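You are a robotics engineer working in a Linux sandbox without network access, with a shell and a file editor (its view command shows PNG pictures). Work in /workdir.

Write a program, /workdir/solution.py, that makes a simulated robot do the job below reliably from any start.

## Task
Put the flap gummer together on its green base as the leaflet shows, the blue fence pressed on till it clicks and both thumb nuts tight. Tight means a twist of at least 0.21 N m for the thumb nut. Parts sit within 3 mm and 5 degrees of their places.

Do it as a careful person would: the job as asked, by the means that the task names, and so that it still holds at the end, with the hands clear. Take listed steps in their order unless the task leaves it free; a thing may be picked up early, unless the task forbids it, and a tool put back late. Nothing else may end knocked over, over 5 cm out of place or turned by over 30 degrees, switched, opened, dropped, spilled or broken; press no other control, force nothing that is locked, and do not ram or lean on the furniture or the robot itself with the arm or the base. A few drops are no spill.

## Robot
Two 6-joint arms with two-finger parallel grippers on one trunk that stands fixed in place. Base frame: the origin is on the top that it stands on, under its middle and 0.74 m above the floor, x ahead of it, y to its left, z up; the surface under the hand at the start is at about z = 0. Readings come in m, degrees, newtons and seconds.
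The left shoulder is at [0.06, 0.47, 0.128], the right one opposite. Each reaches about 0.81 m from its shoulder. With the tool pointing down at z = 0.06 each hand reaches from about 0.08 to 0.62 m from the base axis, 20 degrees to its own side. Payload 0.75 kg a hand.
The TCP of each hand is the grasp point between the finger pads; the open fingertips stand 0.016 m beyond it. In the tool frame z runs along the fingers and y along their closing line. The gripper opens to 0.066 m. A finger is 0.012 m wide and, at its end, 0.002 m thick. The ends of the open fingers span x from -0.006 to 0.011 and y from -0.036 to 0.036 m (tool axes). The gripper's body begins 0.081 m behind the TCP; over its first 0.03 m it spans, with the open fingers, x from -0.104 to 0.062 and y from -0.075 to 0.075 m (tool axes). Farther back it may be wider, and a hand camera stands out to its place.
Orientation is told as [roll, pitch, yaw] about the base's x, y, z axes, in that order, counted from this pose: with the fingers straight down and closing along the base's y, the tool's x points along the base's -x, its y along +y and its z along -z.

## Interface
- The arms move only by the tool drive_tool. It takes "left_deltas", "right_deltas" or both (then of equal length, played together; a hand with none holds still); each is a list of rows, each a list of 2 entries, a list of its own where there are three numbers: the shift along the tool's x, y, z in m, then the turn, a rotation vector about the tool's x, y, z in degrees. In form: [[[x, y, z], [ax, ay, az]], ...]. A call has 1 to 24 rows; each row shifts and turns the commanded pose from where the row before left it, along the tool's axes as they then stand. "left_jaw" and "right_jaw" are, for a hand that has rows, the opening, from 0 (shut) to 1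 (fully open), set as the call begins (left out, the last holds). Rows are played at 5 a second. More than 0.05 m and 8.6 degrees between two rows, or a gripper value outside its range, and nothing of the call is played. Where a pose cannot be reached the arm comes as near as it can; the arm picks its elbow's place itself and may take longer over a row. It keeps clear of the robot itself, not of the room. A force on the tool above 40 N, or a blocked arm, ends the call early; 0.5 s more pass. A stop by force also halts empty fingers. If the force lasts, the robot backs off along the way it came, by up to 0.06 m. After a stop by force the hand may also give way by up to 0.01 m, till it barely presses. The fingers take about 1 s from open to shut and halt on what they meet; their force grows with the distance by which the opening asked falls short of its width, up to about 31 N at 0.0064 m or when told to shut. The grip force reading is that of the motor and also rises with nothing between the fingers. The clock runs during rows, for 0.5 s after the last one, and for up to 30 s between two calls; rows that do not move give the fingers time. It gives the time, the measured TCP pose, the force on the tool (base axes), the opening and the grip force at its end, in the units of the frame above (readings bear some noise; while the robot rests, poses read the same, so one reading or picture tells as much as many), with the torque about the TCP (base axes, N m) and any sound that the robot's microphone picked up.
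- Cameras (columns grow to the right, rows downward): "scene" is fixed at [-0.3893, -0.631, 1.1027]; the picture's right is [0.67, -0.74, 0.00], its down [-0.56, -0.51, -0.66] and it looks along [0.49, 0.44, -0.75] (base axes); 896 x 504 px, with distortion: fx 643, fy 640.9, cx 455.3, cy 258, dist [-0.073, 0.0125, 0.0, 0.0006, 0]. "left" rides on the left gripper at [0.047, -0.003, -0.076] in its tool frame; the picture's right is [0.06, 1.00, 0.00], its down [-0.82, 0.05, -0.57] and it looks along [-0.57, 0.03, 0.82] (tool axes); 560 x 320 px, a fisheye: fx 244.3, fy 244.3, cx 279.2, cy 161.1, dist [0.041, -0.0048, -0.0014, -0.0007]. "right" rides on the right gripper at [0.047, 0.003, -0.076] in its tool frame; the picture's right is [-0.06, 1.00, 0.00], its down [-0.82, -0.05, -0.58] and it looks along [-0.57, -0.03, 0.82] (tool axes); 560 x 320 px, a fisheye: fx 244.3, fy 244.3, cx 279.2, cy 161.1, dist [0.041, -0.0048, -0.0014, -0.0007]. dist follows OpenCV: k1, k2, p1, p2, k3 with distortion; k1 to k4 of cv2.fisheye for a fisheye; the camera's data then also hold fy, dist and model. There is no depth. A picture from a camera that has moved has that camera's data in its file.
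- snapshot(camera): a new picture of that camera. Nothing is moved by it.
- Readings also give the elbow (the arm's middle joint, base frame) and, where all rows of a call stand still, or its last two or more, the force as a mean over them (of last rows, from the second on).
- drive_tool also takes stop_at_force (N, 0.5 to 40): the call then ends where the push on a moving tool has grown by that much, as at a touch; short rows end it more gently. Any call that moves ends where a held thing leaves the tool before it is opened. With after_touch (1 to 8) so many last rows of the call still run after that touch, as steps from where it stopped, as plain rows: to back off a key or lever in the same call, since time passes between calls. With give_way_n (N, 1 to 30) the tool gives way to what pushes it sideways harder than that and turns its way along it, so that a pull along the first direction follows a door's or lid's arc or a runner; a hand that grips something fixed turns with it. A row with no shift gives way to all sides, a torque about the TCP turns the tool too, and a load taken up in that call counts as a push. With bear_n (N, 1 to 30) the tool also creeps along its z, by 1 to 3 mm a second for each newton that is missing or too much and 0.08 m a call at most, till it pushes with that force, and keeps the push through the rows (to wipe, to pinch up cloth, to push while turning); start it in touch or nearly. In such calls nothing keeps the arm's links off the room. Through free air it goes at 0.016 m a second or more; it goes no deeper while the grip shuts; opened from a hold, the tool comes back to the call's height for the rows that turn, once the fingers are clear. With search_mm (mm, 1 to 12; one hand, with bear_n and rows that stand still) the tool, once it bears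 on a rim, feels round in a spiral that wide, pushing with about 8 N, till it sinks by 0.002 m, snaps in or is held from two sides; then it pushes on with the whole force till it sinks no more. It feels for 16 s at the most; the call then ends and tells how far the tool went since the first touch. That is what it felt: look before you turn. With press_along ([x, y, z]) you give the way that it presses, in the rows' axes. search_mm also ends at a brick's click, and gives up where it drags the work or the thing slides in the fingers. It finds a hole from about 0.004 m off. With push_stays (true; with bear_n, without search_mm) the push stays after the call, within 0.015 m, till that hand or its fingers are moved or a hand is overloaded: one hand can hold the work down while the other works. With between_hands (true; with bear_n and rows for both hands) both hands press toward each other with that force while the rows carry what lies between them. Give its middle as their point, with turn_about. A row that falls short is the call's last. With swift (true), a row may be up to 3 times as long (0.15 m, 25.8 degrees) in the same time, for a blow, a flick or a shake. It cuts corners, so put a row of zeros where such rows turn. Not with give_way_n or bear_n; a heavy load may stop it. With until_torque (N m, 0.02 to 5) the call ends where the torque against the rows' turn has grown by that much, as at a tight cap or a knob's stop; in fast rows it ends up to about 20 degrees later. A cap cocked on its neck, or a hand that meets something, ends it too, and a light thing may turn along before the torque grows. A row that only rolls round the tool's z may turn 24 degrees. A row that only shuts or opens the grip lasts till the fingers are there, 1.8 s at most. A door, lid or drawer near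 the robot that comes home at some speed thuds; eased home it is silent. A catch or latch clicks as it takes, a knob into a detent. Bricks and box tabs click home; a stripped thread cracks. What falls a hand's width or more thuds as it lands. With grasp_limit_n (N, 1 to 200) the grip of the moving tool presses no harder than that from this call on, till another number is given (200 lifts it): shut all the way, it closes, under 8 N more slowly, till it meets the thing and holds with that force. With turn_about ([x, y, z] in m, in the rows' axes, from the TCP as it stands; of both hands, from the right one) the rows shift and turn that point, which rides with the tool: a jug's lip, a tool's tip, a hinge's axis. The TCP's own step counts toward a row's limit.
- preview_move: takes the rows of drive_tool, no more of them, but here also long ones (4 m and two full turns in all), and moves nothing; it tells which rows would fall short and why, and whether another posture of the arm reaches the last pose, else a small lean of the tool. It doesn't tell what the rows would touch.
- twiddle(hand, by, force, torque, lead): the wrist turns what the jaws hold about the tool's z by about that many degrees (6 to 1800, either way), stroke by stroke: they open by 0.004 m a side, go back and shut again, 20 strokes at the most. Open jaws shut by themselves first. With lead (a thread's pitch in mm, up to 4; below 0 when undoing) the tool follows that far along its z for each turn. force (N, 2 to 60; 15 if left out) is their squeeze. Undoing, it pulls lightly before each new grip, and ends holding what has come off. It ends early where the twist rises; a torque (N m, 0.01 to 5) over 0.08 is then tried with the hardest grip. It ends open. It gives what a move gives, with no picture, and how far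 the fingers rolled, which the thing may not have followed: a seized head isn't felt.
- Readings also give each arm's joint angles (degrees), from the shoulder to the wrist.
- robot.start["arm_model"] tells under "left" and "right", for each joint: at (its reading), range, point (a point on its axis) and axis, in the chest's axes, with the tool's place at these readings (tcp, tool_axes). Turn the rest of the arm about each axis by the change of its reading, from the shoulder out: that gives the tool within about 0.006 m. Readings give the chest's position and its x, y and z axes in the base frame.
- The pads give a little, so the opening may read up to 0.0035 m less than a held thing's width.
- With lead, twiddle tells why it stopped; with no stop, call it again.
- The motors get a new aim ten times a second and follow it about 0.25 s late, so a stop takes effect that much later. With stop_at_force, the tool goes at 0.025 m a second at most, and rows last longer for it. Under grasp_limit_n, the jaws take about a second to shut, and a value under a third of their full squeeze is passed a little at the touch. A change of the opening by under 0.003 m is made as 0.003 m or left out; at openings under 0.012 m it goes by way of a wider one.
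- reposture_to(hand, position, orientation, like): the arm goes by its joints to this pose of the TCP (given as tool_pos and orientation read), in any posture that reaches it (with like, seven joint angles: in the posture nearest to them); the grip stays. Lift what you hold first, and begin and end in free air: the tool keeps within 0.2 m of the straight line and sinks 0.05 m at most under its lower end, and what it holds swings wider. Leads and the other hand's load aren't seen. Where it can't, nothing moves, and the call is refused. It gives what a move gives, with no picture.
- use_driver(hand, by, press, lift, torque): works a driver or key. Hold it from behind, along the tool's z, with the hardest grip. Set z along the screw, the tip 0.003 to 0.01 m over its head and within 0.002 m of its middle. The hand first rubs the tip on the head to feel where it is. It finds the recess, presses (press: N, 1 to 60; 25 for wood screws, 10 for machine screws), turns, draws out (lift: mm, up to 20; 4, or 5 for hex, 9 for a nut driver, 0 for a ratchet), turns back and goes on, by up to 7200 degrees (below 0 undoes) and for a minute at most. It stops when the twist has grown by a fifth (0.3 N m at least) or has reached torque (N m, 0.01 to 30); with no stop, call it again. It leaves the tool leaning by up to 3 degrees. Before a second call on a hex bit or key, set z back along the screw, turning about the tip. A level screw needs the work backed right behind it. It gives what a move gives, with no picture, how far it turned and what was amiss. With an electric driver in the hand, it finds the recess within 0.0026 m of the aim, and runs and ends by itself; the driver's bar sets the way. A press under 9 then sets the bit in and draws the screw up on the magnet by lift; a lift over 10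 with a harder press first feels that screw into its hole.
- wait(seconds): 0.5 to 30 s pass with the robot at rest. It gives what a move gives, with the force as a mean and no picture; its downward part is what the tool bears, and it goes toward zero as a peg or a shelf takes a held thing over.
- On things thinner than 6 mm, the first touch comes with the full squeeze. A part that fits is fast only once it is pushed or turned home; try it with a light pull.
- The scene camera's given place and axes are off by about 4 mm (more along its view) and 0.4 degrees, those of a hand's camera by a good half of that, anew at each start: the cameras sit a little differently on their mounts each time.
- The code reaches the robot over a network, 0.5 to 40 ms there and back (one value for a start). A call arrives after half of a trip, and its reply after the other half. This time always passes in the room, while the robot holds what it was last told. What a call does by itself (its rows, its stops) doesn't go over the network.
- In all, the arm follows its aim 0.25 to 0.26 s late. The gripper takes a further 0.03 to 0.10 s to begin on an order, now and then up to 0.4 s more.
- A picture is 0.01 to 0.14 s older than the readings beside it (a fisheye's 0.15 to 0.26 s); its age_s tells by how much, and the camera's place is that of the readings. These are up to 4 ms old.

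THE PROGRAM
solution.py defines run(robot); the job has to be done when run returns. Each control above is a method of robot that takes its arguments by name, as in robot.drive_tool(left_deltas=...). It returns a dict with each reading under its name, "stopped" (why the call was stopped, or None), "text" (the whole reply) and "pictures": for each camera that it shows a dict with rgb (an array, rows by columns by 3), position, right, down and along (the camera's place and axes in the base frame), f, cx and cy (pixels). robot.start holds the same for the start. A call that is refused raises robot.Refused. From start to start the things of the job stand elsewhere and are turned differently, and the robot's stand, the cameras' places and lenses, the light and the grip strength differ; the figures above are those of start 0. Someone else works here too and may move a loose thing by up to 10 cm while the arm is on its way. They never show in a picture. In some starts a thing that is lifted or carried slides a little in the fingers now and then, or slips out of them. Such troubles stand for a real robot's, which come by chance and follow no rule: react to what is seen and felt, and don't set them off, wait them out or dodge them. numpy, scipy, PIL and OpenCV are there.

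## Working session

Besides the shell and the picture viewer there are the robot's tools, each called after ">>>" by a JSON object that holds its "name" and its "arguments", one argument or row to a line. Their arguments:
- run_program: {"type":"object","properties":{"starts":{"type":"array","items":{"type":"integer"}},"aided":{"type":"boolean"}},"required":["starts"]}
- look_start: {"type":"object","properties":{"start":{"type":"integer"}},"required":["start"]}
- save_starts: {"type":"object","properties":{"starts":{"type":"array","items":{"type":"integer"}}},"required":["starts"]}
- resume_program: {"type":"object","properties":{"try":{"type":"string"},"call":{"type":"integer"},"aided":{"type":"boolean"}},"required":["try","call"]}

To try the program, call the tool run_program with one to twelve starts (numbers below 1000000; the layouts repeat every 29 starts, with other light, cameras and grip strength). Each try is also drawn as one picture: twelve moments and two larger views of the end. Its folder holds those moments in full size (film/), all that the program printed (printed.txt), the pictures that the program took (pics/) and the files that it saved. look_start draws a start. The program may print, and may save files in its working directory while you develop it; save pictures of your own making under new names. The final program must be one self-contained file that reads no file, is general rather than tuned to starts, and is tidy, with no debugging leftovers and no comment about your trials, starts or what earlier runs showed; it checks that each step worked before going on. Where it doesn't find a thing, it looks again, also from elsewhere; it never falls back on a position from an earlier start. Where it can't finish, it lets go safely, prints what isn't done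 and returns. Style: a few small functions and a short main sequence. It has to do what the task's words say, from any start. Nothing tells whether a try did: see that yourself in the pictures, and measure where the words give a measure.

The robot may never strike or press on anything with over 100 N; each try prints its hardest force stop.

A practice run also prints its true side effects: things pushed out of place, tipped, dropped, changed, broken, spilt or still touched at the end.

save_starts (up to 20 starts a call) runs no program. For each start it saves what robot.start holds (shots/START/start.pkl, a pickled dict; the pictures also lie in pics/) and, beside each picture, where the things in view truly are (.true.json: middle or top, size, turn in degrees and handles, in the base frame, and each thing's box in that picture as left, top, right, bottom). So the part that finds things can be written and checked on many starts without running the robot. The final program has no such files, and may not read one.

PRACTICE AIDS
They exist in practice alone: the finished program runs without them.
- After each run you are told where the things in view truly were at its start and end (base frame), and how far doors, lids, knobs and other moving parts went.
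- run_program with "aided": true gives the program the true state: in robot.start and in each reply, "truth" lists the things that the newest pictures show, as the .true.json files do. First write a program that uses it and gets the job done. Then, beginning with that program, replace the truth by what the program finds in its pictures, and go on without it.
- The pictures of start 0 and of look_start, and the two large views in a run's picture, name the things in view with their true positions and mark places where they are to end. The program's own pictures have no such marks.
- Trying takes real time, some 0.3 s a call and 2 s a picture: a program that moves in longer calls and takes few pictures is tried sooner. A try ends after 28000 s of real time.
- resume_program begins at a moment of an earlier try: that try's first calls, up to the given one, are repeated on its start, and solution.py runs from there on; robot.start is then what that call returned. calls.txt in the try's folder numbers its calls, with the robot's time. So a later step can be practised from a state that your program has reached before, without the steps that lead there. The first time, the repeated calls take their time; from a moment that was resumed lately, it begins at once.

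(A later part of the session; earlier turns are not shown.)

```bash
cd /workdir && cat src/a_geometry.py src/b_parts.py
```

```text
from contextlib import suppress
from functools import cached_property, lru_cache

import cv2
import numpy as np
from scipy.ndimage import gaussian_filter, map_coordinates
from scipy.optimize import least_squares
from scipy.sparse.csgraph import dijkstra
from scipy.spatial.transform import Rotation

MM = 1e-3
DEG = np.pi / 180
UP = np.array([0.0, 0.0, 1.0])
DOWN = np.diag([-1.0, 1.0, -1.0, 1.0])
inv = np.linalg.inv
norm = np.linalg.norm


class Trouble(Exception):
    """Something did not go as it should."""


# ---------------------------------------------------------------- poses

def pose(shift=(0, 0, 0), turn=(0, 0, 0)):
    """A 4 x 4 pose from a shift and a rotation vector."""
    T = np.eye(4)
    T[:3, :3] = cv2.Rodrigues(np.array(turn, float))[0]
    T[:3, 3] = shift
    return T


def flat(x=0.0, y=0.0, z=0.0, yaw=0.0):
    return pose((x, y, z), (0, 0, yaw))


def tilted(roll=0.0, lean=0.0):
    return pose(turn=(roll * DEG, lean * DEG, 0))


def raised(T, height):
    return flat(z=height) @ T


def step(d):
    return pose(d[:3], d[3:])


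def vector(T):
    """Shift and rotation vector of a pose, as six numbers."""
    return np.concatenate([T[..., :3, 3], Rotation.from_matrix(T[..., :3, :3]).as_rotvec()], -1)


def apply(T, points):
    return points @ T[:3, :3].T + T[:3, 3]


def unit(v):
    return v / np.maximum(norm(v, axis=-1, keepdims=True), 1e-12)


def ranked(scored):
    """Tuples that begin with a score, the best first."""
    return sorted(scored, key=lambda entry: -entry[0])


def heading(T):
    return np.arctan2(T[1, 0], T[0, 0])


def alike(A, B, shift, turn):
    """Whether two poses agree, as seen from above, to so many mm and degrees."""
    return norm(A[:2, 3] - B[:2, 3]) < shift * MM and np.cos(heading(A) - heading(B)) > np.cos(turn * DEG)


# ---------------------------------------------------------------- shapes

def box(x0, x1, y0, y1, z0, z1, colour):
    ring = np.array([[x0, y0], [x1, y0], [x1, y1], [x0, y1]], float)
    return np.c_[ring, [z0] * 4], np.c_[ring, [z1] * 4], colour


def slab(length, width, z0, z1, colour):
    return box(-length / 2, length / 2, -width / 2, width / 2, z0, z1, colour)


def rod(x, y, z0, z1, r, colour, r1=None):
    """An upright cylinder or cone."""
    a = np.linspace(0, 2 * np.pi, 24 if r > 6 else 16, endpoint=False)
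    ring = np.c_[np.cos(a), np.sin(a)] * (1 + 3.3 / len(a) ** 2)
    return np.c_[ring * r + [x, y], a * 0 + z0], np.c_[ring * (r1 or r) + [x, y], a * 0 + z1], colour


def drum(x0, x1, r, colour):
    """A cylinder that lies along x."""
    low, high, _ = rod(0, 0, x0, x1, r, colour)
    return low[:, [2, 0, 1]], high[:, [2, 0, 1]], colour


def holes(x, z, r):
    """Two holes through a part of height z, at x and -x."""
    return [rod(at, 0, -0.05, z + 0.05, r, 'hole') for at in {x, -x}]


class Shape:
    """Convex solids, each given in mm by two rings of corners and a colour. Unless faceted, only its outline shows."""

    def __init__(self, *solids, faceted=True):
        self.solids, self.faceted = solids, faceted
        normals, offsets, ends, sides, self.first, owner = [], [], [], [], [], []
        for index, (low, high, _) in enumerate(solids):
            low, high = np.array(low) * MM, np.array(high) * MM
            n, k = len(low), len(owner)
            i = np.arange(n)
            j = np.roll(i, -1)
            caps = [np.cross(r - r[0], r[j] - r[0]).sum(0) for r in (low, high)]
            facing = unit(np.vstack([np.cross(high[j] - low, high - low[j]), caps]))
            middles = np.vstack([(low + high + low[j] + high[j]) / 4, low.mean(0), high.mean(0)])
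            facing *= np.sign(((middles - middles[-2:].mean(0)) * facing).sum(1))[:, None]
            normals.append(facing)
            offsets.append((middles * facing).sum(1))
            ends.append(np.stack([np.vstack([low, high, low]), np.vstack([low[j], high[j], high])], 1))
            sides.append(k + np.c_[np.r_[i, i, i], np.r_[i * 0 + n, i * 0 + n + 1, np.roll(i, 1)]])
            self.first.append(k)
            owner += [index] * (n + 2)
        self.normals, self.offsets = np.vstack(normals), np.concatenate(offsets)
        self.ends, self.sides, self.owner = np.vstack(ends), np.vstack(sides), np.array(owner)
        self.colours = [solid[2] for solid in solids]
        self.bores = np.array(self.colours) == 'hole'
        self.crease = self.normals[self.sides].prod(1).sum(1) < 0.8
        self.low, self.high = self.ends.min((0, 1)), self.ends.max((0, 1))
        self.middle, self.size = (self.low + self.high) / 2, self.high - self.low
        corners = [np.vstack(solid[:2]) * MM for solid in solids if solid[2] != 'hole']
        self.boxes = np.array([[c.min(0), c.max(0)] for c in corners])

    def cast(self, eye, rays, pierced):
        """Distance along each ray to the shape (inf for a miss), and the face that it meets. Pierced, its holes are open."""
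        depth, face = np.full(len(rays), np.inf), np.zeros(len(rays), int)
        rays = np.where(abs(rays) < 1e-9, 1e-9, rays)
        bounds = (np.array([self.low, self.high]) - eye)[:, None] / rays
        near = np.flatnonzero(bounds.min(0).max(1) < bounds.max(0).min(1))
        slope = (rays[near] @ self.normals.T).astype(np.float32) + np.float32(1e-12)
        t = (self.offsets - self.normals @ eye).astype(np.float32) / slope
        entering = np.where(slope < 0, t, -np.inf)
        enter = np.maximum.reduceat(entering, self.first, axis=1)
        leave = np.minimum.reduceat(np.where(slope > 0, t, np.inf), self.first, axis=1)
        enter[(enter > leave) | (enter < 0)] = np.inf
        first = enter.argmin(1)[:, None]
        out = np.take_along_axis(leave, first, 1)
        wall = np.where((enter < out) & (leave > out), out, np.inf).min(1)
        depth[near] = np.where(self.bores[first[:, 0]] & pierced, wall, enter.min(1))
        face[near] = np.where(self.owner == first, entering, -np.inf).argmax(1)
        return depth, face

    def outline(self, eye):
        """Numbers of the edges that can show from this eye: creases and silhouettes."""
        front = (self.normals @ eye > self.offsets)[self.sides]
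        bore = self.bores[self.owner[self.sides[:, 0]]]
        return np.flatnonzero((self.crease & (front.any(1) | bore)) | ((front[:, 0] != front[:, 1]) & ~bore))

    def resting(self, R):
        """The pose in which the shape, turned by R, lies on the table about the origin, and the shape as it lies so."""
        corners = apply(R, self.ends[:, 0])
        T = pose((corners.min(0) + corners.max(0) * [1, 1, 0]) / [-2, -2, -1]) @ R
        solids = [(*(apply(T, np.array(ring) * MM) / MM for ring in rings), colour) for *rings, colour in self.solids]
        return T, Shape(*solids, faceted=self.faceted)

    def slanted(self, R):
        """The pose of the shape when it is tipped by R about an edge of its foot."""
        foot = np.where(R[2, :3] < 0, self.high, self.low) * [1, 1, 0]
        return pose(foot) @ R @ pose(-foot)

    @cached_property
    def dots(self):
        """Points that fill the shape's boxes."""
        grids = [np.meshgrid(*(np.linspace(a, b, int((b - a) / 0.02) + 2) for a, b in zip(*ends))) for ends in self.boxes]
        return np.vstack([np.stack(grid, -1).reshape(-1, 3) for grid in grids])


class Thing:
    """A shape at a place, to be given a berth of pad."""

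    def __init__(self, shape, T, pad=0.0):
        self.shape, self.pose, self.pad = shape, T, pad


def clearance(balls, radii, things, most=0.04):
    """The least gap between each set of balls and some things."""
    points, radii = balls.reshape(-1, 3).astype(np.float32), np.broadcast_to(radii, balls.shape[:-1]).ravel()
    gap = np.full(len(points), most)
    for thing in things:
        shape, local = thing.shape, apply(inv(thing.pose).astype(np.float32), points)
        x, y, z = np.maximum(np.float32(shape.low) - local, local - np.float32(shape.high)).T
        near = np.flatnonzero(np.maximum(np.maximum(x, y), z) < radii + thing.pad + gap)
        out = np.maximum(shape.boxes[:, 0] - local[near, None], local[near, None] - shape.boxes[:, 1])
        distance = (norm(np.maximum(out, 0), axis=-1) + np.minimum(out.max(-1), 0)).min(1)
        gap[near] = np.minimum(gap[near], distance - radii[near] - thing.pad)
    return gap.reshape(balls.shape[:-1]).min(-1)


# ---------------------------------------------------------------- the kit

# Red, green and blue against the table; how far an edge can be relied on; how much hue and brightness vary.
COLOURS = {
    'table': (1.0, 1.0, 1.0, 1.0, 0.02, 0.5), 'hole': (0.22, 0.21, 0.21, 0.9, 0.1, 1.0),
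    'green': (0.34, 0.46, 0.48, 1.0, 0.045, 0.6), 'white': (1.12, 1.15, 1.24, 0.35, 0.022, 0.35),
    'black': (0.32, 0.34, 0.39, 1.0, 0.05, 0.7), 'blue': (0.4, 0.58, 1.0, 1.0, 0.12, 0.9),
    'brass': (0.95, 0.77, 0.33, 1.0, 0.11, 0.9), 'red': (0.88, 0.37, 0.36, 1.0, 0.08, 0.7),
    'brown': (0.75, 0.55, 0.41, 1.0, 0.04, 0.5), 'grey': (0.7, 0.76, 0.89, 0.9, 0.028, 0.45),
    'alloy': (1.13, 1.19, 1.35, 0.5, 0.028, 0.45), 'steel': (0.9, 0.93, 1.0, 0.2, 0.1, 1.0),
    'wood': (1.0, 0.82, 0.68, 0.9, 0.04, 0.5), 'finger': (0.24, 0.24, 0.27, 0.99, 0.1, 1.0),
}
SHADED_TABLE = (0.82, 0.82, 0.82, 1.0)
BOTH = (1, -1)
LEANS = (0, *(s * lean for lean in (6, 13, 20, 27, 34, 41, 48, 54) for s in BOTH))


def finger_shape(width):
    solids = []
    for s in BOTH:
        y = s * (width / 2 / MM + np.array([0, 0.8, 4.2, 26.9, 6.1, 24.2]))
        solids.append(([(8.3, y[0], 16), (8.3, y[1], 16), (-1.6, y[1], 16), (-1.6, y[0], 16)],
                       [(20.7, y[2], -45), (20.7, y[3], -45), (-19, y[3], -45), (-19, y[2], -45)], 'finger'))
        low, high, _ = drum(y[4], y[5], 9.75, 'finger')
        solids.append((*(ring[:, [1, 0, 2]] + [18.2, 0, -51.2] for ring in (low, high)), 'finger'))
        solids.append(box(-21, 22, y[2] + s, y[5], -80, -45, 'finger'))
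    return Shape(*solids, faceted=False)


def pin(x, y, z0, z1):
    return rod(x, y, z0, z1 - 2, 4, 'steel'), rod(x, y, z1 - 2, z1, 4, 'steel', 2.5)


def base_shape():
    solids = [slab(174.7, 198.4, 0, 12, 'green')]
    for s in BOTH:
        solids += [box(-12, 12, s * 98, s * 122, 0, 8, 'green'), box(-11.5, 11.5, s * 51.3, s * 54.3, 12, 16.5, 'green'),
                   *pin(19, s * 72, 12, 129), *pin(-19, s * 72, 12, 100)]
        for t in BOTH:
            solids += [rod(t * 60, s * 40, 12, 52, 7.8, 'green'), *pin(t * 60, s * 40, 52, 61),
                       box(t * 27.5, t * 30.5, s * 22, s * 40, 12, 16.5, 'green')]
    return Shape(*solids)


def pan_shape():
    corners = [(s * x, t * y) for s, t in ((1, 1), (-1, 1), (-1, -1), (1, -1))
               for x, y in ((50, 21.5), (48.7, 24.7), (45.5, 26))[::s * t]]
    return Shape((np.c_[corners, [0] * 12], np.c_[corners, [22] * 12], 'brass'), faceted=False)


def block_shape():
    cheeks = [box(s * 4.3, s * 28, -9, 9, 27.5, 36.5, 'white') for s in BOTH]
    for _, top, _ in cheeks:
        top[[0, 3], 0] *= 1.55
    return Shape(slab(56, 18, 0, 27.5, 'white'), *cheeks, *holes(19, 36.5, 4.6))


def roller_shape(colour, radius, *more):
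    axles = [drum(s * a, s * b, r, 'steel') for s in BOTH for a, b, r in ((40, 83, 4), (58.4, 61.6, 6.6))]
    return Shape(drum(-40, 40, radius, colour), *axles, *more, faceted=False)


def grip_pose(x, depth, across, roll, lean, yaw, off_axis=3):
    """The tool's pose on a part, with the fingertips reaching down to a height; in mm and degrees."""
    height = depth + 6 * np.cos(lean * DEG) + 5 * abs(np.sin(lean * DEG)) + 31 * abs(np.sin(roll * DEG))
    return (flat(x * MM, 0, height * MM, across * DEG) @ tilted(roll) @ tilted(lean=lean) @ flat(yaw=yaw * DEG)
            @ DOWN @ pose((-off_axis * MM, 0, -10 * MM)))


class Kind:
    """A kind of part, in mm. Its frame has x along it and lies in its underside; a roller's lies on its axis.

    face: length, width and height of what shows from above. holes: their distance from the middle.
    depth: how low the fingertips go. along: where they may, the best place first.
    ends: place, depth and width of grips along its length. symmetry: in how many turns it looks the same.
    mark: the core of what tells one end from the other. steep: how far the hand best leans as it grips.
    """

    def __init__(self, name, count, shape, face, depth=0, along=(0,), ends=(), holes=None, symmetry=2, mark=None, steep=0):
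        self.name, self.count, self.shape, self.holes, self.symmetry, self.mark = name, count, shape, holes, symmetry, mark
        self.face, self.colour, self.rise = np.array(face) * MM, shape.colours[0], max(-shape.boxes[0, 0, 2], 0)
        self.rolls, self.upright, self.attitudes = self.rise > MM, self, [self]
        width = 2 * (self.rise if self.rolls else shape.high[1]) / MM
        rolls = (0, -13, 13, -26, 26, -39, 39) if self.rolls else (0,)
        self.turns = np.array([tilted(roll) @ flat(yaw=2 * np.pi * k / symmetry) for roll in rolls for k in range(symmetry)])
        self.turn_merit = -(np.repeat(rolls, symmetry) / 20) ** 2
        places = [(x, low, 0, 0, width) for x, low in np.broadcast(along, depth)]
        places += [(x, low - 1.5, 0, roll, width) for x, low, *_ in places for roll in (-7.5, -4, 4, 7.5) if face[0] > 120]
        places += [(x, low, 90, 0, span) for x, low, span in ends]
        places += [(s * 72, -6, 0, 0, 8) for s in BOTH if self.rolls and not mark]
        x, depth, across, roll, width, lean, yaw = np.array([(*at, lean, yaw) for at in places for lean in LEANS for yaw in (0, 180)]).T
        self.grips = np.array([grip_pose(*row, 3 if symmetry < 3 else 1) for row in zip(x, depth, across, roll, lean, yaw)])
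        self.widths = width * MM
        self.merit = -np.where(across, 2 + abs(x) / 5, 0 if steep else (abs(x - along[0]) / 15) ** 1.5)
        self.merit -= ((abs(lean) - steep) / 13) ** 2 + abs(roll) + 10 * (self.rolls & (abs(x) > 40))
        self.seating = np.flatnonzero((across == 0) & (roll == 0) & (abs(x) < 35) & (abs(lean) <= (30 if symmetry < 3 else 0)))


class Tipped(Kind):
    """A kind as it may lie after a fall, turned by a roll and a lean; let go at one of the slants, it falls right or nearer to it."""

    def __init__(self, kind, turn, slants, *grips, **more):
        T, shape = kind.shape.resting(tilted(*turn))
        holes = kind.holes if T[2, 2] < -0.5 else None
        super().__init__(kind.name, kind.count, shape, abs(T[:3, :3]).round() @ kind.face / MM, *grips, holes=holes, **more)
        self.upright, self.rightings = kind, np.array([kind.shape.slanted(tilted(*slant)) @ inv(T) for slant in slants])
        kind.attitudes.append(self)


class Askew(Kind):
    """A kind as it lies when it has come to rest against other things, turned by R. Any two faces may do for a grip."""

    def __init__(self, kind, R):
        T, shape = kind.shape.resting(R)
        super().__init__(kind.name, kind.count, shape, shape.size / MM, symmetry=1)
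        self.upright, self.rightings, grips = kind, inv(T)[None], []
        for turn in Rotation.create_group('O'):
            frame, (length, width, height) = T @ pose(kind.shape.middle, turn.as_rotvec()), abs(turn.apply(kind.shape.size, True)) / MM
            grips += [(frame @ grip_pose(x * length, max(height / 2 - 13, 3 - height / 2), 0, 0, lean, 0), width * MM, abs(x) * length)
                      for x in (-0.3, -0.15, 0, 0.15, 0.3) for lean in LEANS[:11:2] + LEANS[1:11:2]]
        grips = [(G, width, off) for G, width, off in grips if width < 58 * MM and G[2, 2] < -0.55 and abs(G[2, 1]) < 0.6]
        self.grips, self.widths, off = map(np.array, zip(*grips))
        self.merit = -off / 10 - 8 * (1 + self.grips[:, 2, 2]) - 15 * self.grips[:, 2, 1] ** 2

    @classmethod
    def at(cls, kind, T):
        """The kind and the level pose for a part at T."""
        return cls(kind, T), T @ inv(kind.shape.resting(T)[0])


WIDE = (0, -15, 15, -30, 30, -45, 45, -58, 58)
BASE = Kind('base', 1, base_shape(), (175, 198, 12))
POSTS = Shape(*(box(-24, 24, s * 66, s * 78, 0, 129, 'steel') for s in BOTH))
REST = Kind('roller rest', 1, Shape(slab(164, 120, 0, 6, 'wood'), *(box(s * 67, s * 77, -60, 60, 6, 34, 'wood') for s in BOTH)),
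            (164, 120, 6))
PAN = Kind('paste pan', 1, pan_shape(), (100, 52, 14), 13, (0, -12, 12, -24, 24, -36, 36), [(49, 7, 2), (-49, 7, 2)])
BLOCK = Kind('bearing block', 4, block_shape(), (56, 18, 36.5), 25, (16, 11), [(0, 17, 56)], 19)
GUMMER = Kind('gumming roller', 1, roller_shape('brass', 18, drum(87, 100, 21, 'black')), (80, 36, 22), -3.5,
              (5, -8, 18, -20, 30), symmetry=1, mark=Shape(drum(92, 95, 13, 'black')))
RUBBER = Kind('rubber roller', 1, roller_shape('red', 18), (80, 36, 22), -7, WIDE[:5])
FEED = Kind('feed board', 1, Shape(slab(140, 48, 0, 10, 'brown'), *holes(40, 10, 4.5), *(rod(58, s * 13, 10, 20, 3, 'steel') for s in BOTH)),
            (140, 48, 10), 2, WIDE, holes=40, symmetry=1, mark=Shape(*(rod(58, s * 13, 13, 17, 1, 'steel') for s in BOTH)))
DELIVERY = Kind('delivery board', 1, Shape(slab(140, 48, 0, 10, 'grey'), *holes(40, 10, 4.5)), (140, 48, 10), 2, WIDE, holes=40)
FENCE = Kind('paper fence', 1, Shape(slab(44, 14, 0, 16, 'blue'), *holes(13, 16, 3.4)), (44, 14, 16), 4, (0,), [(0, 4, 44)], 13)
CAP = Kind('bearing cap', 2, Shape(slab(56, 18, 0, 16, 'black'), *holes(19, 16, 4.6)), (56, 18, 16), 3.5, (14, 7), [(0, 3.5, 56)], 19)
BAR = Kind('tie bar', 1, Shape(slab(176, 24, 0, 10, 'alloy'), *holes(72, 10, 4.5)), (176, 24, 10), 2, WIDE, holes=72)
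NUT = Kind('thumb nut', 2, Shape(rod(0, 0, 3.6, 15, 15.15, 'brass'), rod(0, 0, 0, 3.6, 8, 'brass'), *holes(0, 15, 4.15), faceted=False),
           (27, 27, 15), 3.5, holes=0, symmetry=12)
KINDS = (GUMMER, RUBBER, PAN, FEED, DELIVERY, BAR, BLOCK, CAP, FENCE, NUT, REST)
TIPPED = (
    Tipped(FEED, (0, 175.5), [(0, s * slant) for s in BOTH for slant in (50, 65)], (10, 2), (-52, 52), symmetry=1, steep=50),
    Tipped(BAR, (90, 0), [(50, 0)], 15, WIDE[:5]),
    Tipped(BLOCK, (90, 0), [(0, 0), (10, 0)], 3, ends=[(0, 3, 56)], symmetry=1, steep=45),
    Tipped(BLOCK, (0, 90), [(0, 0), (0, 15)], 25, symmetry=1, steep=45),
    Tipped(CAP, (90, 0), [(0, 0), (20, 0)], 3, ends=[(0, 3, 56)], steep=40),
    Tipped(FENCE, (90, 0), [(0, 0), (15, 0)], 2, ends=[(0, 2, 44)], steep=40),
)


class Seat:
    """A part's place on the base, in mm and degrees.

    entry: how far above it the part first meets its guides. stop: where it stops by itself.
    aside: how far it is drawn along y as it goes down, to pass a roller's collar.
    shun: the arm that gives way outward as it pushes there, and so would tip the board.
    """

    def __init__(self, kind, x, y, z, yaw, entry, stop=0, aside=0, shun=None):
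        self.kind, self.pose, self.entry, self.stop = kind, flat(x * MM, y * MM, z * MM, yaw * DEG), entry * MM, stop * MM
        self.aim, self.shun = flat(0, aside * MM, self.stop), shun
        self.hover = max(self.entry + 0.025, (0.145 if kind.rolls else 0.09) - z * MM)


LEAFLET = (
    Seat(PAN, 0, 0, 12, 90, 5),
    *(Seat(BLOCK, 0, s * 72, 12, 0, 117) for s in BOTH),
    Seat(GUMMER, 0, -0.2, 43.5, -90, 12),
    Seat(FEED, -60, 0, 52, 90, 9),
    Seat(DELIVERY, 60, 0, 52, 90, 9),
    Seat(FENCE, -60, 58, 62, 0, 10, 3, shun='right'),
    *(Seat(BLOCK, 0, s * 72, 48.5, 0, 80.5, aside=s * 3) for s in BOTH),
    Seat(RUBBER, 0, 0, 80, 90, 12),
    *(Seat(CAP, 0, s * 72, 85, 0, 44, aside=s * 2) for s in BOTH),
    Seat(BAR, 19, 0, 101, 90, 28),
    *(Seat(NUT, 19, s * 72, 111, 0, 18, 7) for s in BOTH),
)
```

```bash
cd /workdir && cat src/c_vision.py
```

```text
# ---------------------------------------------------------------- pictures

class View:
    """A picture, scaled so that the table reads (1, 1, 1), with its camera and what hides parts of it."""

    def __init__(self, picture, camera, hiding=()):
        self.pose, self.hiding = camera, list(hiding)
        self.focal = np.array([picture['f'], picture['fy']])
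        self.centre = np.array([picture['cx'], picture['cy']])
        self.dist, self.fisheye = np.array(picture['dist'], float), picture['model'] == 'fisheye'
        self.rgb, self.range = picture['rgb'], 0.6 if self.fisheye else 3.0
        self.size = np.array(self.rgb.shape[1::-1])
        self.image = self.rgb.astype(np.float32) / self.table_colour()

    def lens(self, square):
        k = self.dist if self.fisheye else np.r_[self.dist[[0, 1, 4]], 0]
        return 1 + square * (k[0] + square * (k[1] + square * (k[2] + square * k[3])))

    def project(self, points):
        """Pixels of points in the room."""
        X = (points - self.pose[:3, 3]) @ self.pose[:3, :3]
        r = np.hypot(X[..., 0], X[..., 1]) + 1e-9
        off_axis = np.minimum(np.arctan2(r, X[..., 2]), 1.5 if self.fisheye else 1.0)
        a = off_axis if self.fisheye else np.tan(off_axis)
        return X[..., :2] * (a * self.lens(a * a) / r)[..., None] * self.focal + self.centre

    def rays(self, pixels):
        m = (pixels - self.centre) / self.focal
        a = r = norm(m, axis=-1) + 1e-9
        for _ in range(4):
            a = r / self.lens(np.minimum(a * a, 2.2))
        a = a if self.fisheye else np.arctan(a)
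        return np.concatenate([m * (np.sin(a) / r)[..., None], np.cos(a)[..., None]], -1) @ self.pose[:3, :3].T

    def ground(self, pixels, z=0.0):
        """Where the rays of these pixels meet the level z."""
        rays, eye = self.rays(pixels), self.pose[:3, 3]
        return eye + rays * ((z - eye[2]) / np.minimum(rays[..., 2], -0.02))[..., None]

    def inside(self, pixels, margin=3):
        within = ((pixels >= margin) & (pixels < self.size - 1 - margin)).all(-1)
        return within & (norm(pixels - self.centre, axis=-1) < 276 - margin) if self.fisheye else within

    def grid(self, gap):
        return np.stack(np.meshgrid(*(np.arange(0, n, gap) for n in self.size)), -1)

    def table_colour(self):
        """The commonest tint among the light pixels; those count most that look at the middle of the table."""
        rgb = self.rgb[::4, ::4].reshape(-1, 3).astype(np.float32) + 1
        x, y, _ = self.ground(self.grid(4)).reshape(-1, 3).T
        light = rgb[:, 1] > 0.62 * np.percentile(rgb[:, 1], 92)
        rgb, weight = rgb[light], 1 / (1 + ((x[light] - 0.25) / 0.25) ** 4 + (y[light] / 0.5) ** 4)
        tints = np.log(rgb / rgb[:, 1:2])
        near = norm(tints - tints[::len(tints) // 100 + 1, None], axis=-1) < 0.04
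        return np.median(rgb[near[(near @ weight).argmax()]], axis=0)

    @cached_property
    def clear(self):
        """Which pixels show the room, and not the fingers or the lens's rim."""
        pixels = self.grid(4).astype(float) + 1.5
        hidden = self.trace(self.rays(pixels).reshape(-1, 3), self.hiding)[1].reshape(pixels.shape[:2]) >= 0
        hidden = cv2.dilate((hidden | ~self.inside(pixels, 0)).astype(np.uint8), np.ones((3, 3)))
        return cv2.resize(1 - hidden, tuple(self.size), interpolation=cv2.INTER_NEAREST).astype(np.float32)

    @lru_cache(maxsize=6)
    def slope(self, blur):
        """Colour gradients along the columns and rows, scaled to the height of a step."""
        soft = cv2.GaussianBlur(self.image, (0, 0), blur) * np.float32(np.hypot(blur, 1.3) * 2.5 / 8)
        return np.stack([cv2.Sobel(soft, -1, 1, 0), cv2.Sobel(soft, -1, 0, 1)], 2)

    def trace(self, rays, bodies):
        """For each ray: the distance to the nearest body, that body's number, its colour and its normal."""
        depth, which = np.full(len(rays), np.inf), np.full(len(rays), -1)
        colour, normal = np.tile(SHADED_TABLE, (len(rays), 1)), np.tile(UP, (len(rays), 1))
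        for index, (shape, T) in enumerate(bodies):
            d, face = shape.cast(apply(inv(T), self.pose[:3, 3]), rays @ T[:3, :3], T[2, 3] > 0.02)
            hit = d < depth
            depth[hit], which[hit] = d[hit], index
            colour[hit] = np.array([COLOURS[name][:4] for name in shape.colours])[shape.owner[face[hit]]]
            normal[hit] = shape.normals[face[hit]] @ T[:3, :3].T if shape.faceted else UP
        colour[:, :3] *= 0.68 + 0.32 * normal[:, 2:]
        return depth, which, colour, normal


class Edges:
    """Points along the visible edges of some bodies, with the step in colour to expect across each."""

    def __init__(self, view, bodies, around=(), gap=2.5, most=900):
        eye = view.pose[:3, 3]
        ends = np.vstack([apply(T, shape.ends[shape.outline(apply(inv(T), eye))]) for shape, T in bodies])
        tips = view.project(ends)
        length = np.minimum(norm(tips[:, 1] - tips[:, 0], axis=1), 500)
        total = np.r_[0, np.cumsum(length)]
        marks = np.arange(gap / 2, total[-1], max(gap, total[-1] / most / 3))
        i = np.searchsorted(total, marks) - 1
        along = ends[i, 1] - ends[i, 0]
        points = ends[i, 0] + along * ((marks - total[i]) / length[i])[:, None]
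        keep = view.inside(view.project(points))
        points, along = points[keep], along[keep]
        pixels = view.project(points)
        across = unit(view.project(points + 1e-3 * along) - pixels)[:, ::-1] * [1, -1]
        rays = view.rays(pixels + np.array([0, -1, 1])[:, None, None] * across).reshape(-1, 3)
        depth, which, colour, normal = (a.reshape(3, len(points), *a.shape[1:])
                                        for a in view.trace(rays, [*bodies, *around]))
        distance = norm(points - eye, axis=1)
        ours = (which >= 0) & (which < len(bodies))
        keep = (depth[0] > distance - 1.2 * MM) & ours[1:].any(0) & (ours | (depth > distance - 4 * MM)).all(0)
        change = colour[2, :, :3] - colour[1, :, :3]
        keep &= (norm(change, axis=1) > 0.12) | ((normal[1] * normal[2]).sum(1) < 0.7)
        for margin in (-3, 3):
            keep[keep] = view.trace(view.rays(pixels[keep] + margin * across[keep]), view.hiding)[1] < 0
        self.points, self.pixels, self.across = points[keep], pixels[keep], across[keep]
        change = change[keep]
        self.expected = unit(change - 0.7 * change.mean(1, keepdims=True))
        self.height = (change * self.expected).sum(1)
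        self.sure = np.minimum(self.height / 0.18, 1) * colour[1:, keep, 3].min(0)
        shaded = self.points[:, 2] < min(ends[..., 2].min() + 2.5 * MM, 9 * MM)
        self.weight = np.where(shaded, 0.25, 1.0) * (self.sure + 0.2)

    def response(self, steps):
        """How well measured colour steps (edge by sample by 3) fit the expected ones."""
        signed = (steps * self.expected[:, None]).sum(-1)
        return self.sure[:, None] * signed + (1 - self.sure[:, None]) * norm(steps, axis=-1)

    def motion(self, view, frame):
        """Pixel shifts of the points for each of the six small motions of a frame."""
        local = apply(inv(frame), self.points)
        moved = [view.project(apply(frame @ step(d), local)) for d in np.eye(6) * 1e-5]
        return (np.stack(moved, -1) - self.pixels[..., None]) / 1e-5

    def match(self, view, reach):
        """Distance across each edge to the step that fits best, and that step's height."""
        offsets = np.arange(-reach - 0.5, reach + 0.51, 0.5)
        where = (self.pixels[:, None] + offsets[:, None] * self.across[:, None]).astype(np.float32)
        slopes = view.slope(0.8)
        steps = sum(cv2.remap(slopes[:, :, k], where, None, cv2.INTER_CUBIC) * self.across[:, k, None, None]
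                    for k in (0, 1))
        g = np.maximum(self.response(steps), 0)
        before, here, after = g[:, :-2], g[:, 1:-1], g[:, 2:]
        peaks = ((here >= before) & (here > after)) * here
        best = (np.sqrt(peaks) * np.exp(-0.8 * (offsets[1:-1] / reach) ** 2)).argmax(1)
        fine = 0.25 * (before - after) / np.minimum(before - 2 * here + after, -1e-6)
        rows = np.arange(len(best))
        return offsets[1:-1][best] + np.clip(fine[rows, best], -0.3, 0.3), peaks[rows, best]


def spread(shift, turn):
    """The covariance of a pose that may be off by so many mm and degrees, about or along each axis."""
    return np.diag(np.r_[np.ones(3) * shift * MM, np.ones(3) * turn * DEG] ** 2)


def seen_from(T, doubt):
    """The covariance of a frame's pose, turned into that of a frame that rides on it at T."""
    slopes = vector(inv(T) @ np.array([step(d) for d in np.eye(6) * 1e-4]) @ T).T / 1e-4
    return slopes @ doubt @ slopes.T


class Fit:
    """A fitted pose with its information matrix; how many edge points agree, what share of all, and of those across its x."""

    def __init__(self, T, information=np.zeros((6, 6)), agree=np.zeros(1), weights=1.0, crosswise=1.0):
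        self.pose, self.information, self.count = T, information, agree.sum()
        self.share, self.ends = (np.sum(agree * w) / np.sum(w) for w in (weights, weights * (crosswise + 1e-3)))


def search_edges(view, edges, frame, doubt):
    """The small motion of a frame that lays the edges best on the picture, by sampling ever more narrowly."""
    random = np.random.default_rng(0)
    pick = np.sort(random.permutation(len(edges.points))[:260])
    motion, sure = edges.motion(view, frame)[pick], edges.sure[pick, None]
    height, across = edges.height[pick, None], edges.across[pick]
    mean, root = np.zeros(6), np.linalg.cholesky(doubt)
    for count in (1500, 700, 400, 300, 300):
        blur = np.clip(np.median(norm(motion @ root, axis=(1, 2))) / 4, 1, 4).round()
        tries = np.vstack([mean, mean + random.normal(size=(count, 6)) @ root.T])
        at = edges.pixels[pick, :, None] + motion @ tries.T
        u, v = (np.clip(at[:, k] + 0.5, 0, view.size[k] - 1).astype(int) for k in (0, 1))
        steps = np.einsum('ptkc,pk->ptc', view.slope(blur)[v, u], across.astype(np.float32))
        signed = np.einsum('ptc,pc->pt', steps, edges.expected[pick])
        response = sure * signed + (1 - sure) * norm(steps, axis=-1)
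        weight = np.sqrt(height + 0.1) * edges.weight[pick, None]
        score = (weight * np.tanh(1.5 * response / (height + 0.15))).sum(0) / weight.sum()
        score -= 0.004 * (tries @ inv(doubt) * tries).sum(1)
        best = tries[np.argsort(-score)[:count // 40]]
        mean = best[:3].mean(0)
        root = np.linalg.cholesky(0.9 * np.cov(best.T) + 0.1 * root @ root.T)
    return best[0]


def fit_pose(view, bodies, doubt, around=(), coarse=True):
    """Move bodies together till their edges lie on the picture. doubt: the covariance of the first one's pose."""
    first = frame = bodies[0][1]
    for reach in ((None, 3.5, 2.5, 2.0) if coarse else (3.5, 2.5, 2.0)):
        edges = Edges(view, [(shape, frame @ inv(first) @ T) for shape, T in bodies], around)
        if len(edges.points) < 12:
            return Fit(first)
        if reach is None:
            frame = frame @ step(search_edges(view, edges, frame, doubt))
            continue
        offset, height = edges.match(view, reach)
        motion = edges.motion(view, frame)
        slope = np.einsum('pk,pkm->pm', edges.across, motion)
        weight, change = np.clip((height - 0.02) / 0.14, 0, 1) * edges.weight, np.zeros(6)
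        prior, gone = inv(doubt), vector(inv(first) @ frame)
        for _ in range(8):
            robust = weight / (1 + ((offset - slope @ change) / (0.22 * reach)) ** 2)
            information = slope.T @ (slope * robust[:, None])
            change = np.linalg.solve(information + prior, slope.T @ (robust * offset) - prior @ gone)
        frame = frame @ step(change)
        agree = (abs(offset - slope @ change) < 1.0) & (height > 0.025 + 0.2 * edges.height * edges.sure)
        result = Fit(frame, information, agree, edges.weight, (slope[:, 0] / norm(motion[..., 0], axis=1)) ** 4)
    return result


def likeness(image, name):
    """How well each pixel has a colour of the kit, from 0 to 1."""
    *colour, _, hue_range, light_range = COLOURS[name]
    total = image.sum(-1, keepdims=True) + 0.02
    hue = ((image / total - np.float32(colour) / sum(colour)) ** 2).sum(-1) / hue_range ** 2
    light = np.log(total[..., 0] / sum(colour)) ** 2 / light_range ** 2
    return 1 / (1 + (hue + light) ** 2)


def match_probes(probes, yaws, cell):
    """The best sum of probes (map, x, y, weight) about each cell of some maps, and the turn at which it comes."""
    pad = int(max(np.hypot(x, y) for _, x, y, _ in probes) / cell) + 2
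    padded = {id(layer): np.pad(layer.astype(np.float32), pad) for layer, *_ in probes}
    h, w = probes[0][0].shape
    best, turn = np.zeros((2, h, w), np.float32)
    for yaw in yaws:
        score = np.zeros_like(best)
        for layer, x, y, weight in probes:
            j, i = (apply(flat(yaw=yaw), np.array([x, y, 0]))[:2] / cell).round().astype(int) + pad
            cv2.scaleAdd(padded[id(layer)][i:i + h, j:j + w], weight, score, score)
        turn[score > best], best = yaw, np.maximum(best, score)
    return best, turn


def spot(view, kind, middle, reach, most=4, covers=()):
    """Likely poses, with scores, of a kind that lies within reach of a point, on its level: by its colour, outline and holes."""
    length, width, top = kind.face
    cell = max(2.5 * MM, width / 12 * (kind.holes is None))
    steps = np.arange(-reach - length / 2, reach + length / 2, cell)
    cells = np.stack(np.meshgrid(middle[0] + steps, middle[1] + steps, middle[2] + top), -1)[:, :, 0].astype(np.float32)
    pixels = view.project(cells).astype(np.float32)
    clear = view.clear.copy()
    for shape, T in covers:
        cv2.fillConvexPoly(clear, cv2.convexHull(view.project(apply(T, shape.ends[:72, 0])).astype(np.int32)), 0)
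    seen = cv2.remap(clear, pixels, None, cv2.INTER_NEAREST) * (norm(cells - view.pose[:3, 3], axis=-1) < view.range)
    x, y, w, h = cv2.boundingRect(seen.astype(np.uint8))
    if min(w, h) < 8:
        return []
    cells, pixels, seen = (a[y:y + h, x:x + w] for a in (cells, pixels, seen))
    image = cv2.remap(view.image, pixels, None, cv2.INTER_LINEAR)
    like = (likeness(image, kind.colour) - 0.5) * seen
    face, rim = cv2.blur(like, (int(0.4 * width / cell) * 2 + 1,) * 2), cv2.blur(like, (3, 3))
    along, gap = np.linspace(-1, 1, int(length / width) + 1), 2.2 * cell
    probes = [(face, a * (length - width) / 2, 0, 1 / len(along)) for a in along]
    probes += [(rim, a * length * 0.4, s * (width / 2 + gap), -0.1) for a in (-1, 0, 1) for s in BOTH]
    probes += [(rim, s * (length / 2 + gap), t * width / 4, -0.1) for s in BOTH for t in BOTH]
    if kind.holes is not None:
        grey = image.mean(-1) + 0.03
        dots = 1 - grey / cv2.morphologyEx(grey, cv2.MORPH_CLOSE, cv2.getStructuringElement(cv2.MORPH_ELLIPSE, (7, 7)))
        dots = np.minimum(cv2.GaussianBlur(dots * seen, (0, 0), 1.0), 0.4)
        probes += [(dots, s * kind.holes * MM, 0, 0.6) for s in BOTH]
    yaws = np.linspace(-0.1, 0.1, 5) if kind is BASE else np.arange(0, np.pi, 3.5 * cell / length)
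    best, turn = match_probes(probes, yaws, cell)
    peaks = (best >= cv2.dilate(best, np.ones((9, 9)))) & (best > 0.3) & (norm(cells[..., :2] - middle[:2], axis=-1) < reach)
    found = ranked(zip(best[peaks], turn[peaks], cells[peaks]))[:most]
    return [(score, flat(*at[:2], middle[2] + kind.rise, yaw)) for score, yaw, at in found]


def showing(view, pixels, shape, T, around, name):
    """The picture at those of some pixels where a shape would show the colour of this name."""
    pixels = pixels[view.inside(pixels)]
    _, which, colour, _ = view.trace(view.rays(pixels), [(shape, T), *around, *view.hiding])
    shown = (which == 0) & (norm(unit(colour[:, :3]) - unit(np.array(COLOURS[name][:3])), axis=1) < 1e-3)
    u, v = pixels[shown].round().astype(int).T
    return view.image[v, u]


def colour_match(view, kind, T, around):
    """How well the picture has a part's colour where the part would show."""
    corners = view.project(apply(T, kind.shape.ends[:, 0]))
    pixels = np.stack(np.meshgrid(*np.linspace(corners.min(0), corners.max(0), 40).T), -1).reshape(-1, 2)
    like = likeness(showing(view, pixels, kind.shape, T, around, kind.colour), kind.colour)
    return like.sum() / max(len(like), 12)


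def marked(view, kind, T, around):
    """How surely the black knob or the steel pins at one end of a part show where they should: from -1 to 1."""
    core = kind.mark.ends[:, 0]
    red, green, blue = showing(view, view.project(apply(T, core)), kind.shape, T, around, kind.mark.colours[0]).T
    there, needed = green < np.minimum(0.48, 1.2 * red), 0.55
    if kind is FEED:
        beside = np.vstack([core * [1, 1, 0] + [0, s * 8 * MM, kind.face[2]] for s in BOTH])
        board = showing(view, view.project(apply(T, beside)), kind.shape, T, around, kind.colour)
        there, needed = blue > max(0.73, 1.13 * np.median(np.r_[0.6, board[:, 2] / (board[:, 0] + 1e-3)])) * red, 0.22
    return np.clip(5 * (there - needed).sum(), -len(there), len(there)) / (len(there) + 0.3 * len(core))


def fit_part(view, kind, T, around=(), slide=4, depth=3, tilt=1):
    """Fit a part that lies near the pose T, and tell how well it has its colours."""
    doubt = spread([slide, slide, 1], [min(tilt, 2), tilt, 3.5])
    ray = unit(apply(inv(T), view.pose[:3, 3]))
    doubt[:3, :3] += np.outer(ray, ray) * (depth * MM / ray[2]) ** 2
    fit = fit_pose(view, [(kind.shape, T)], doubt, around)
    fit.colour = colour_match(view, kind, fit.pose, around)
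    return fit


def fit_either_way(view, kind, T, around, *doubts):
    """Fit a part, and turn it round if its ends differ and show the other way round."""
    fit = fit_part(view, kind, T, around, *doubts)
    other = fit.pose @ flat(yaw=np.pi)
    if kind.symmetry > 1 or fit.share < 0.45:
        return fit
    if not kind.mark:
        other = fit_part(view, kind, other, around, *doubts)
        return other if other.share > fit.share + 0.04 else fit
    turned = marked(view, kind, other, around) > marked(view, kind, fit.pose, around) + 0.3
    return fit_part(view, kind, other, around, *doubts) if turned else fit
```

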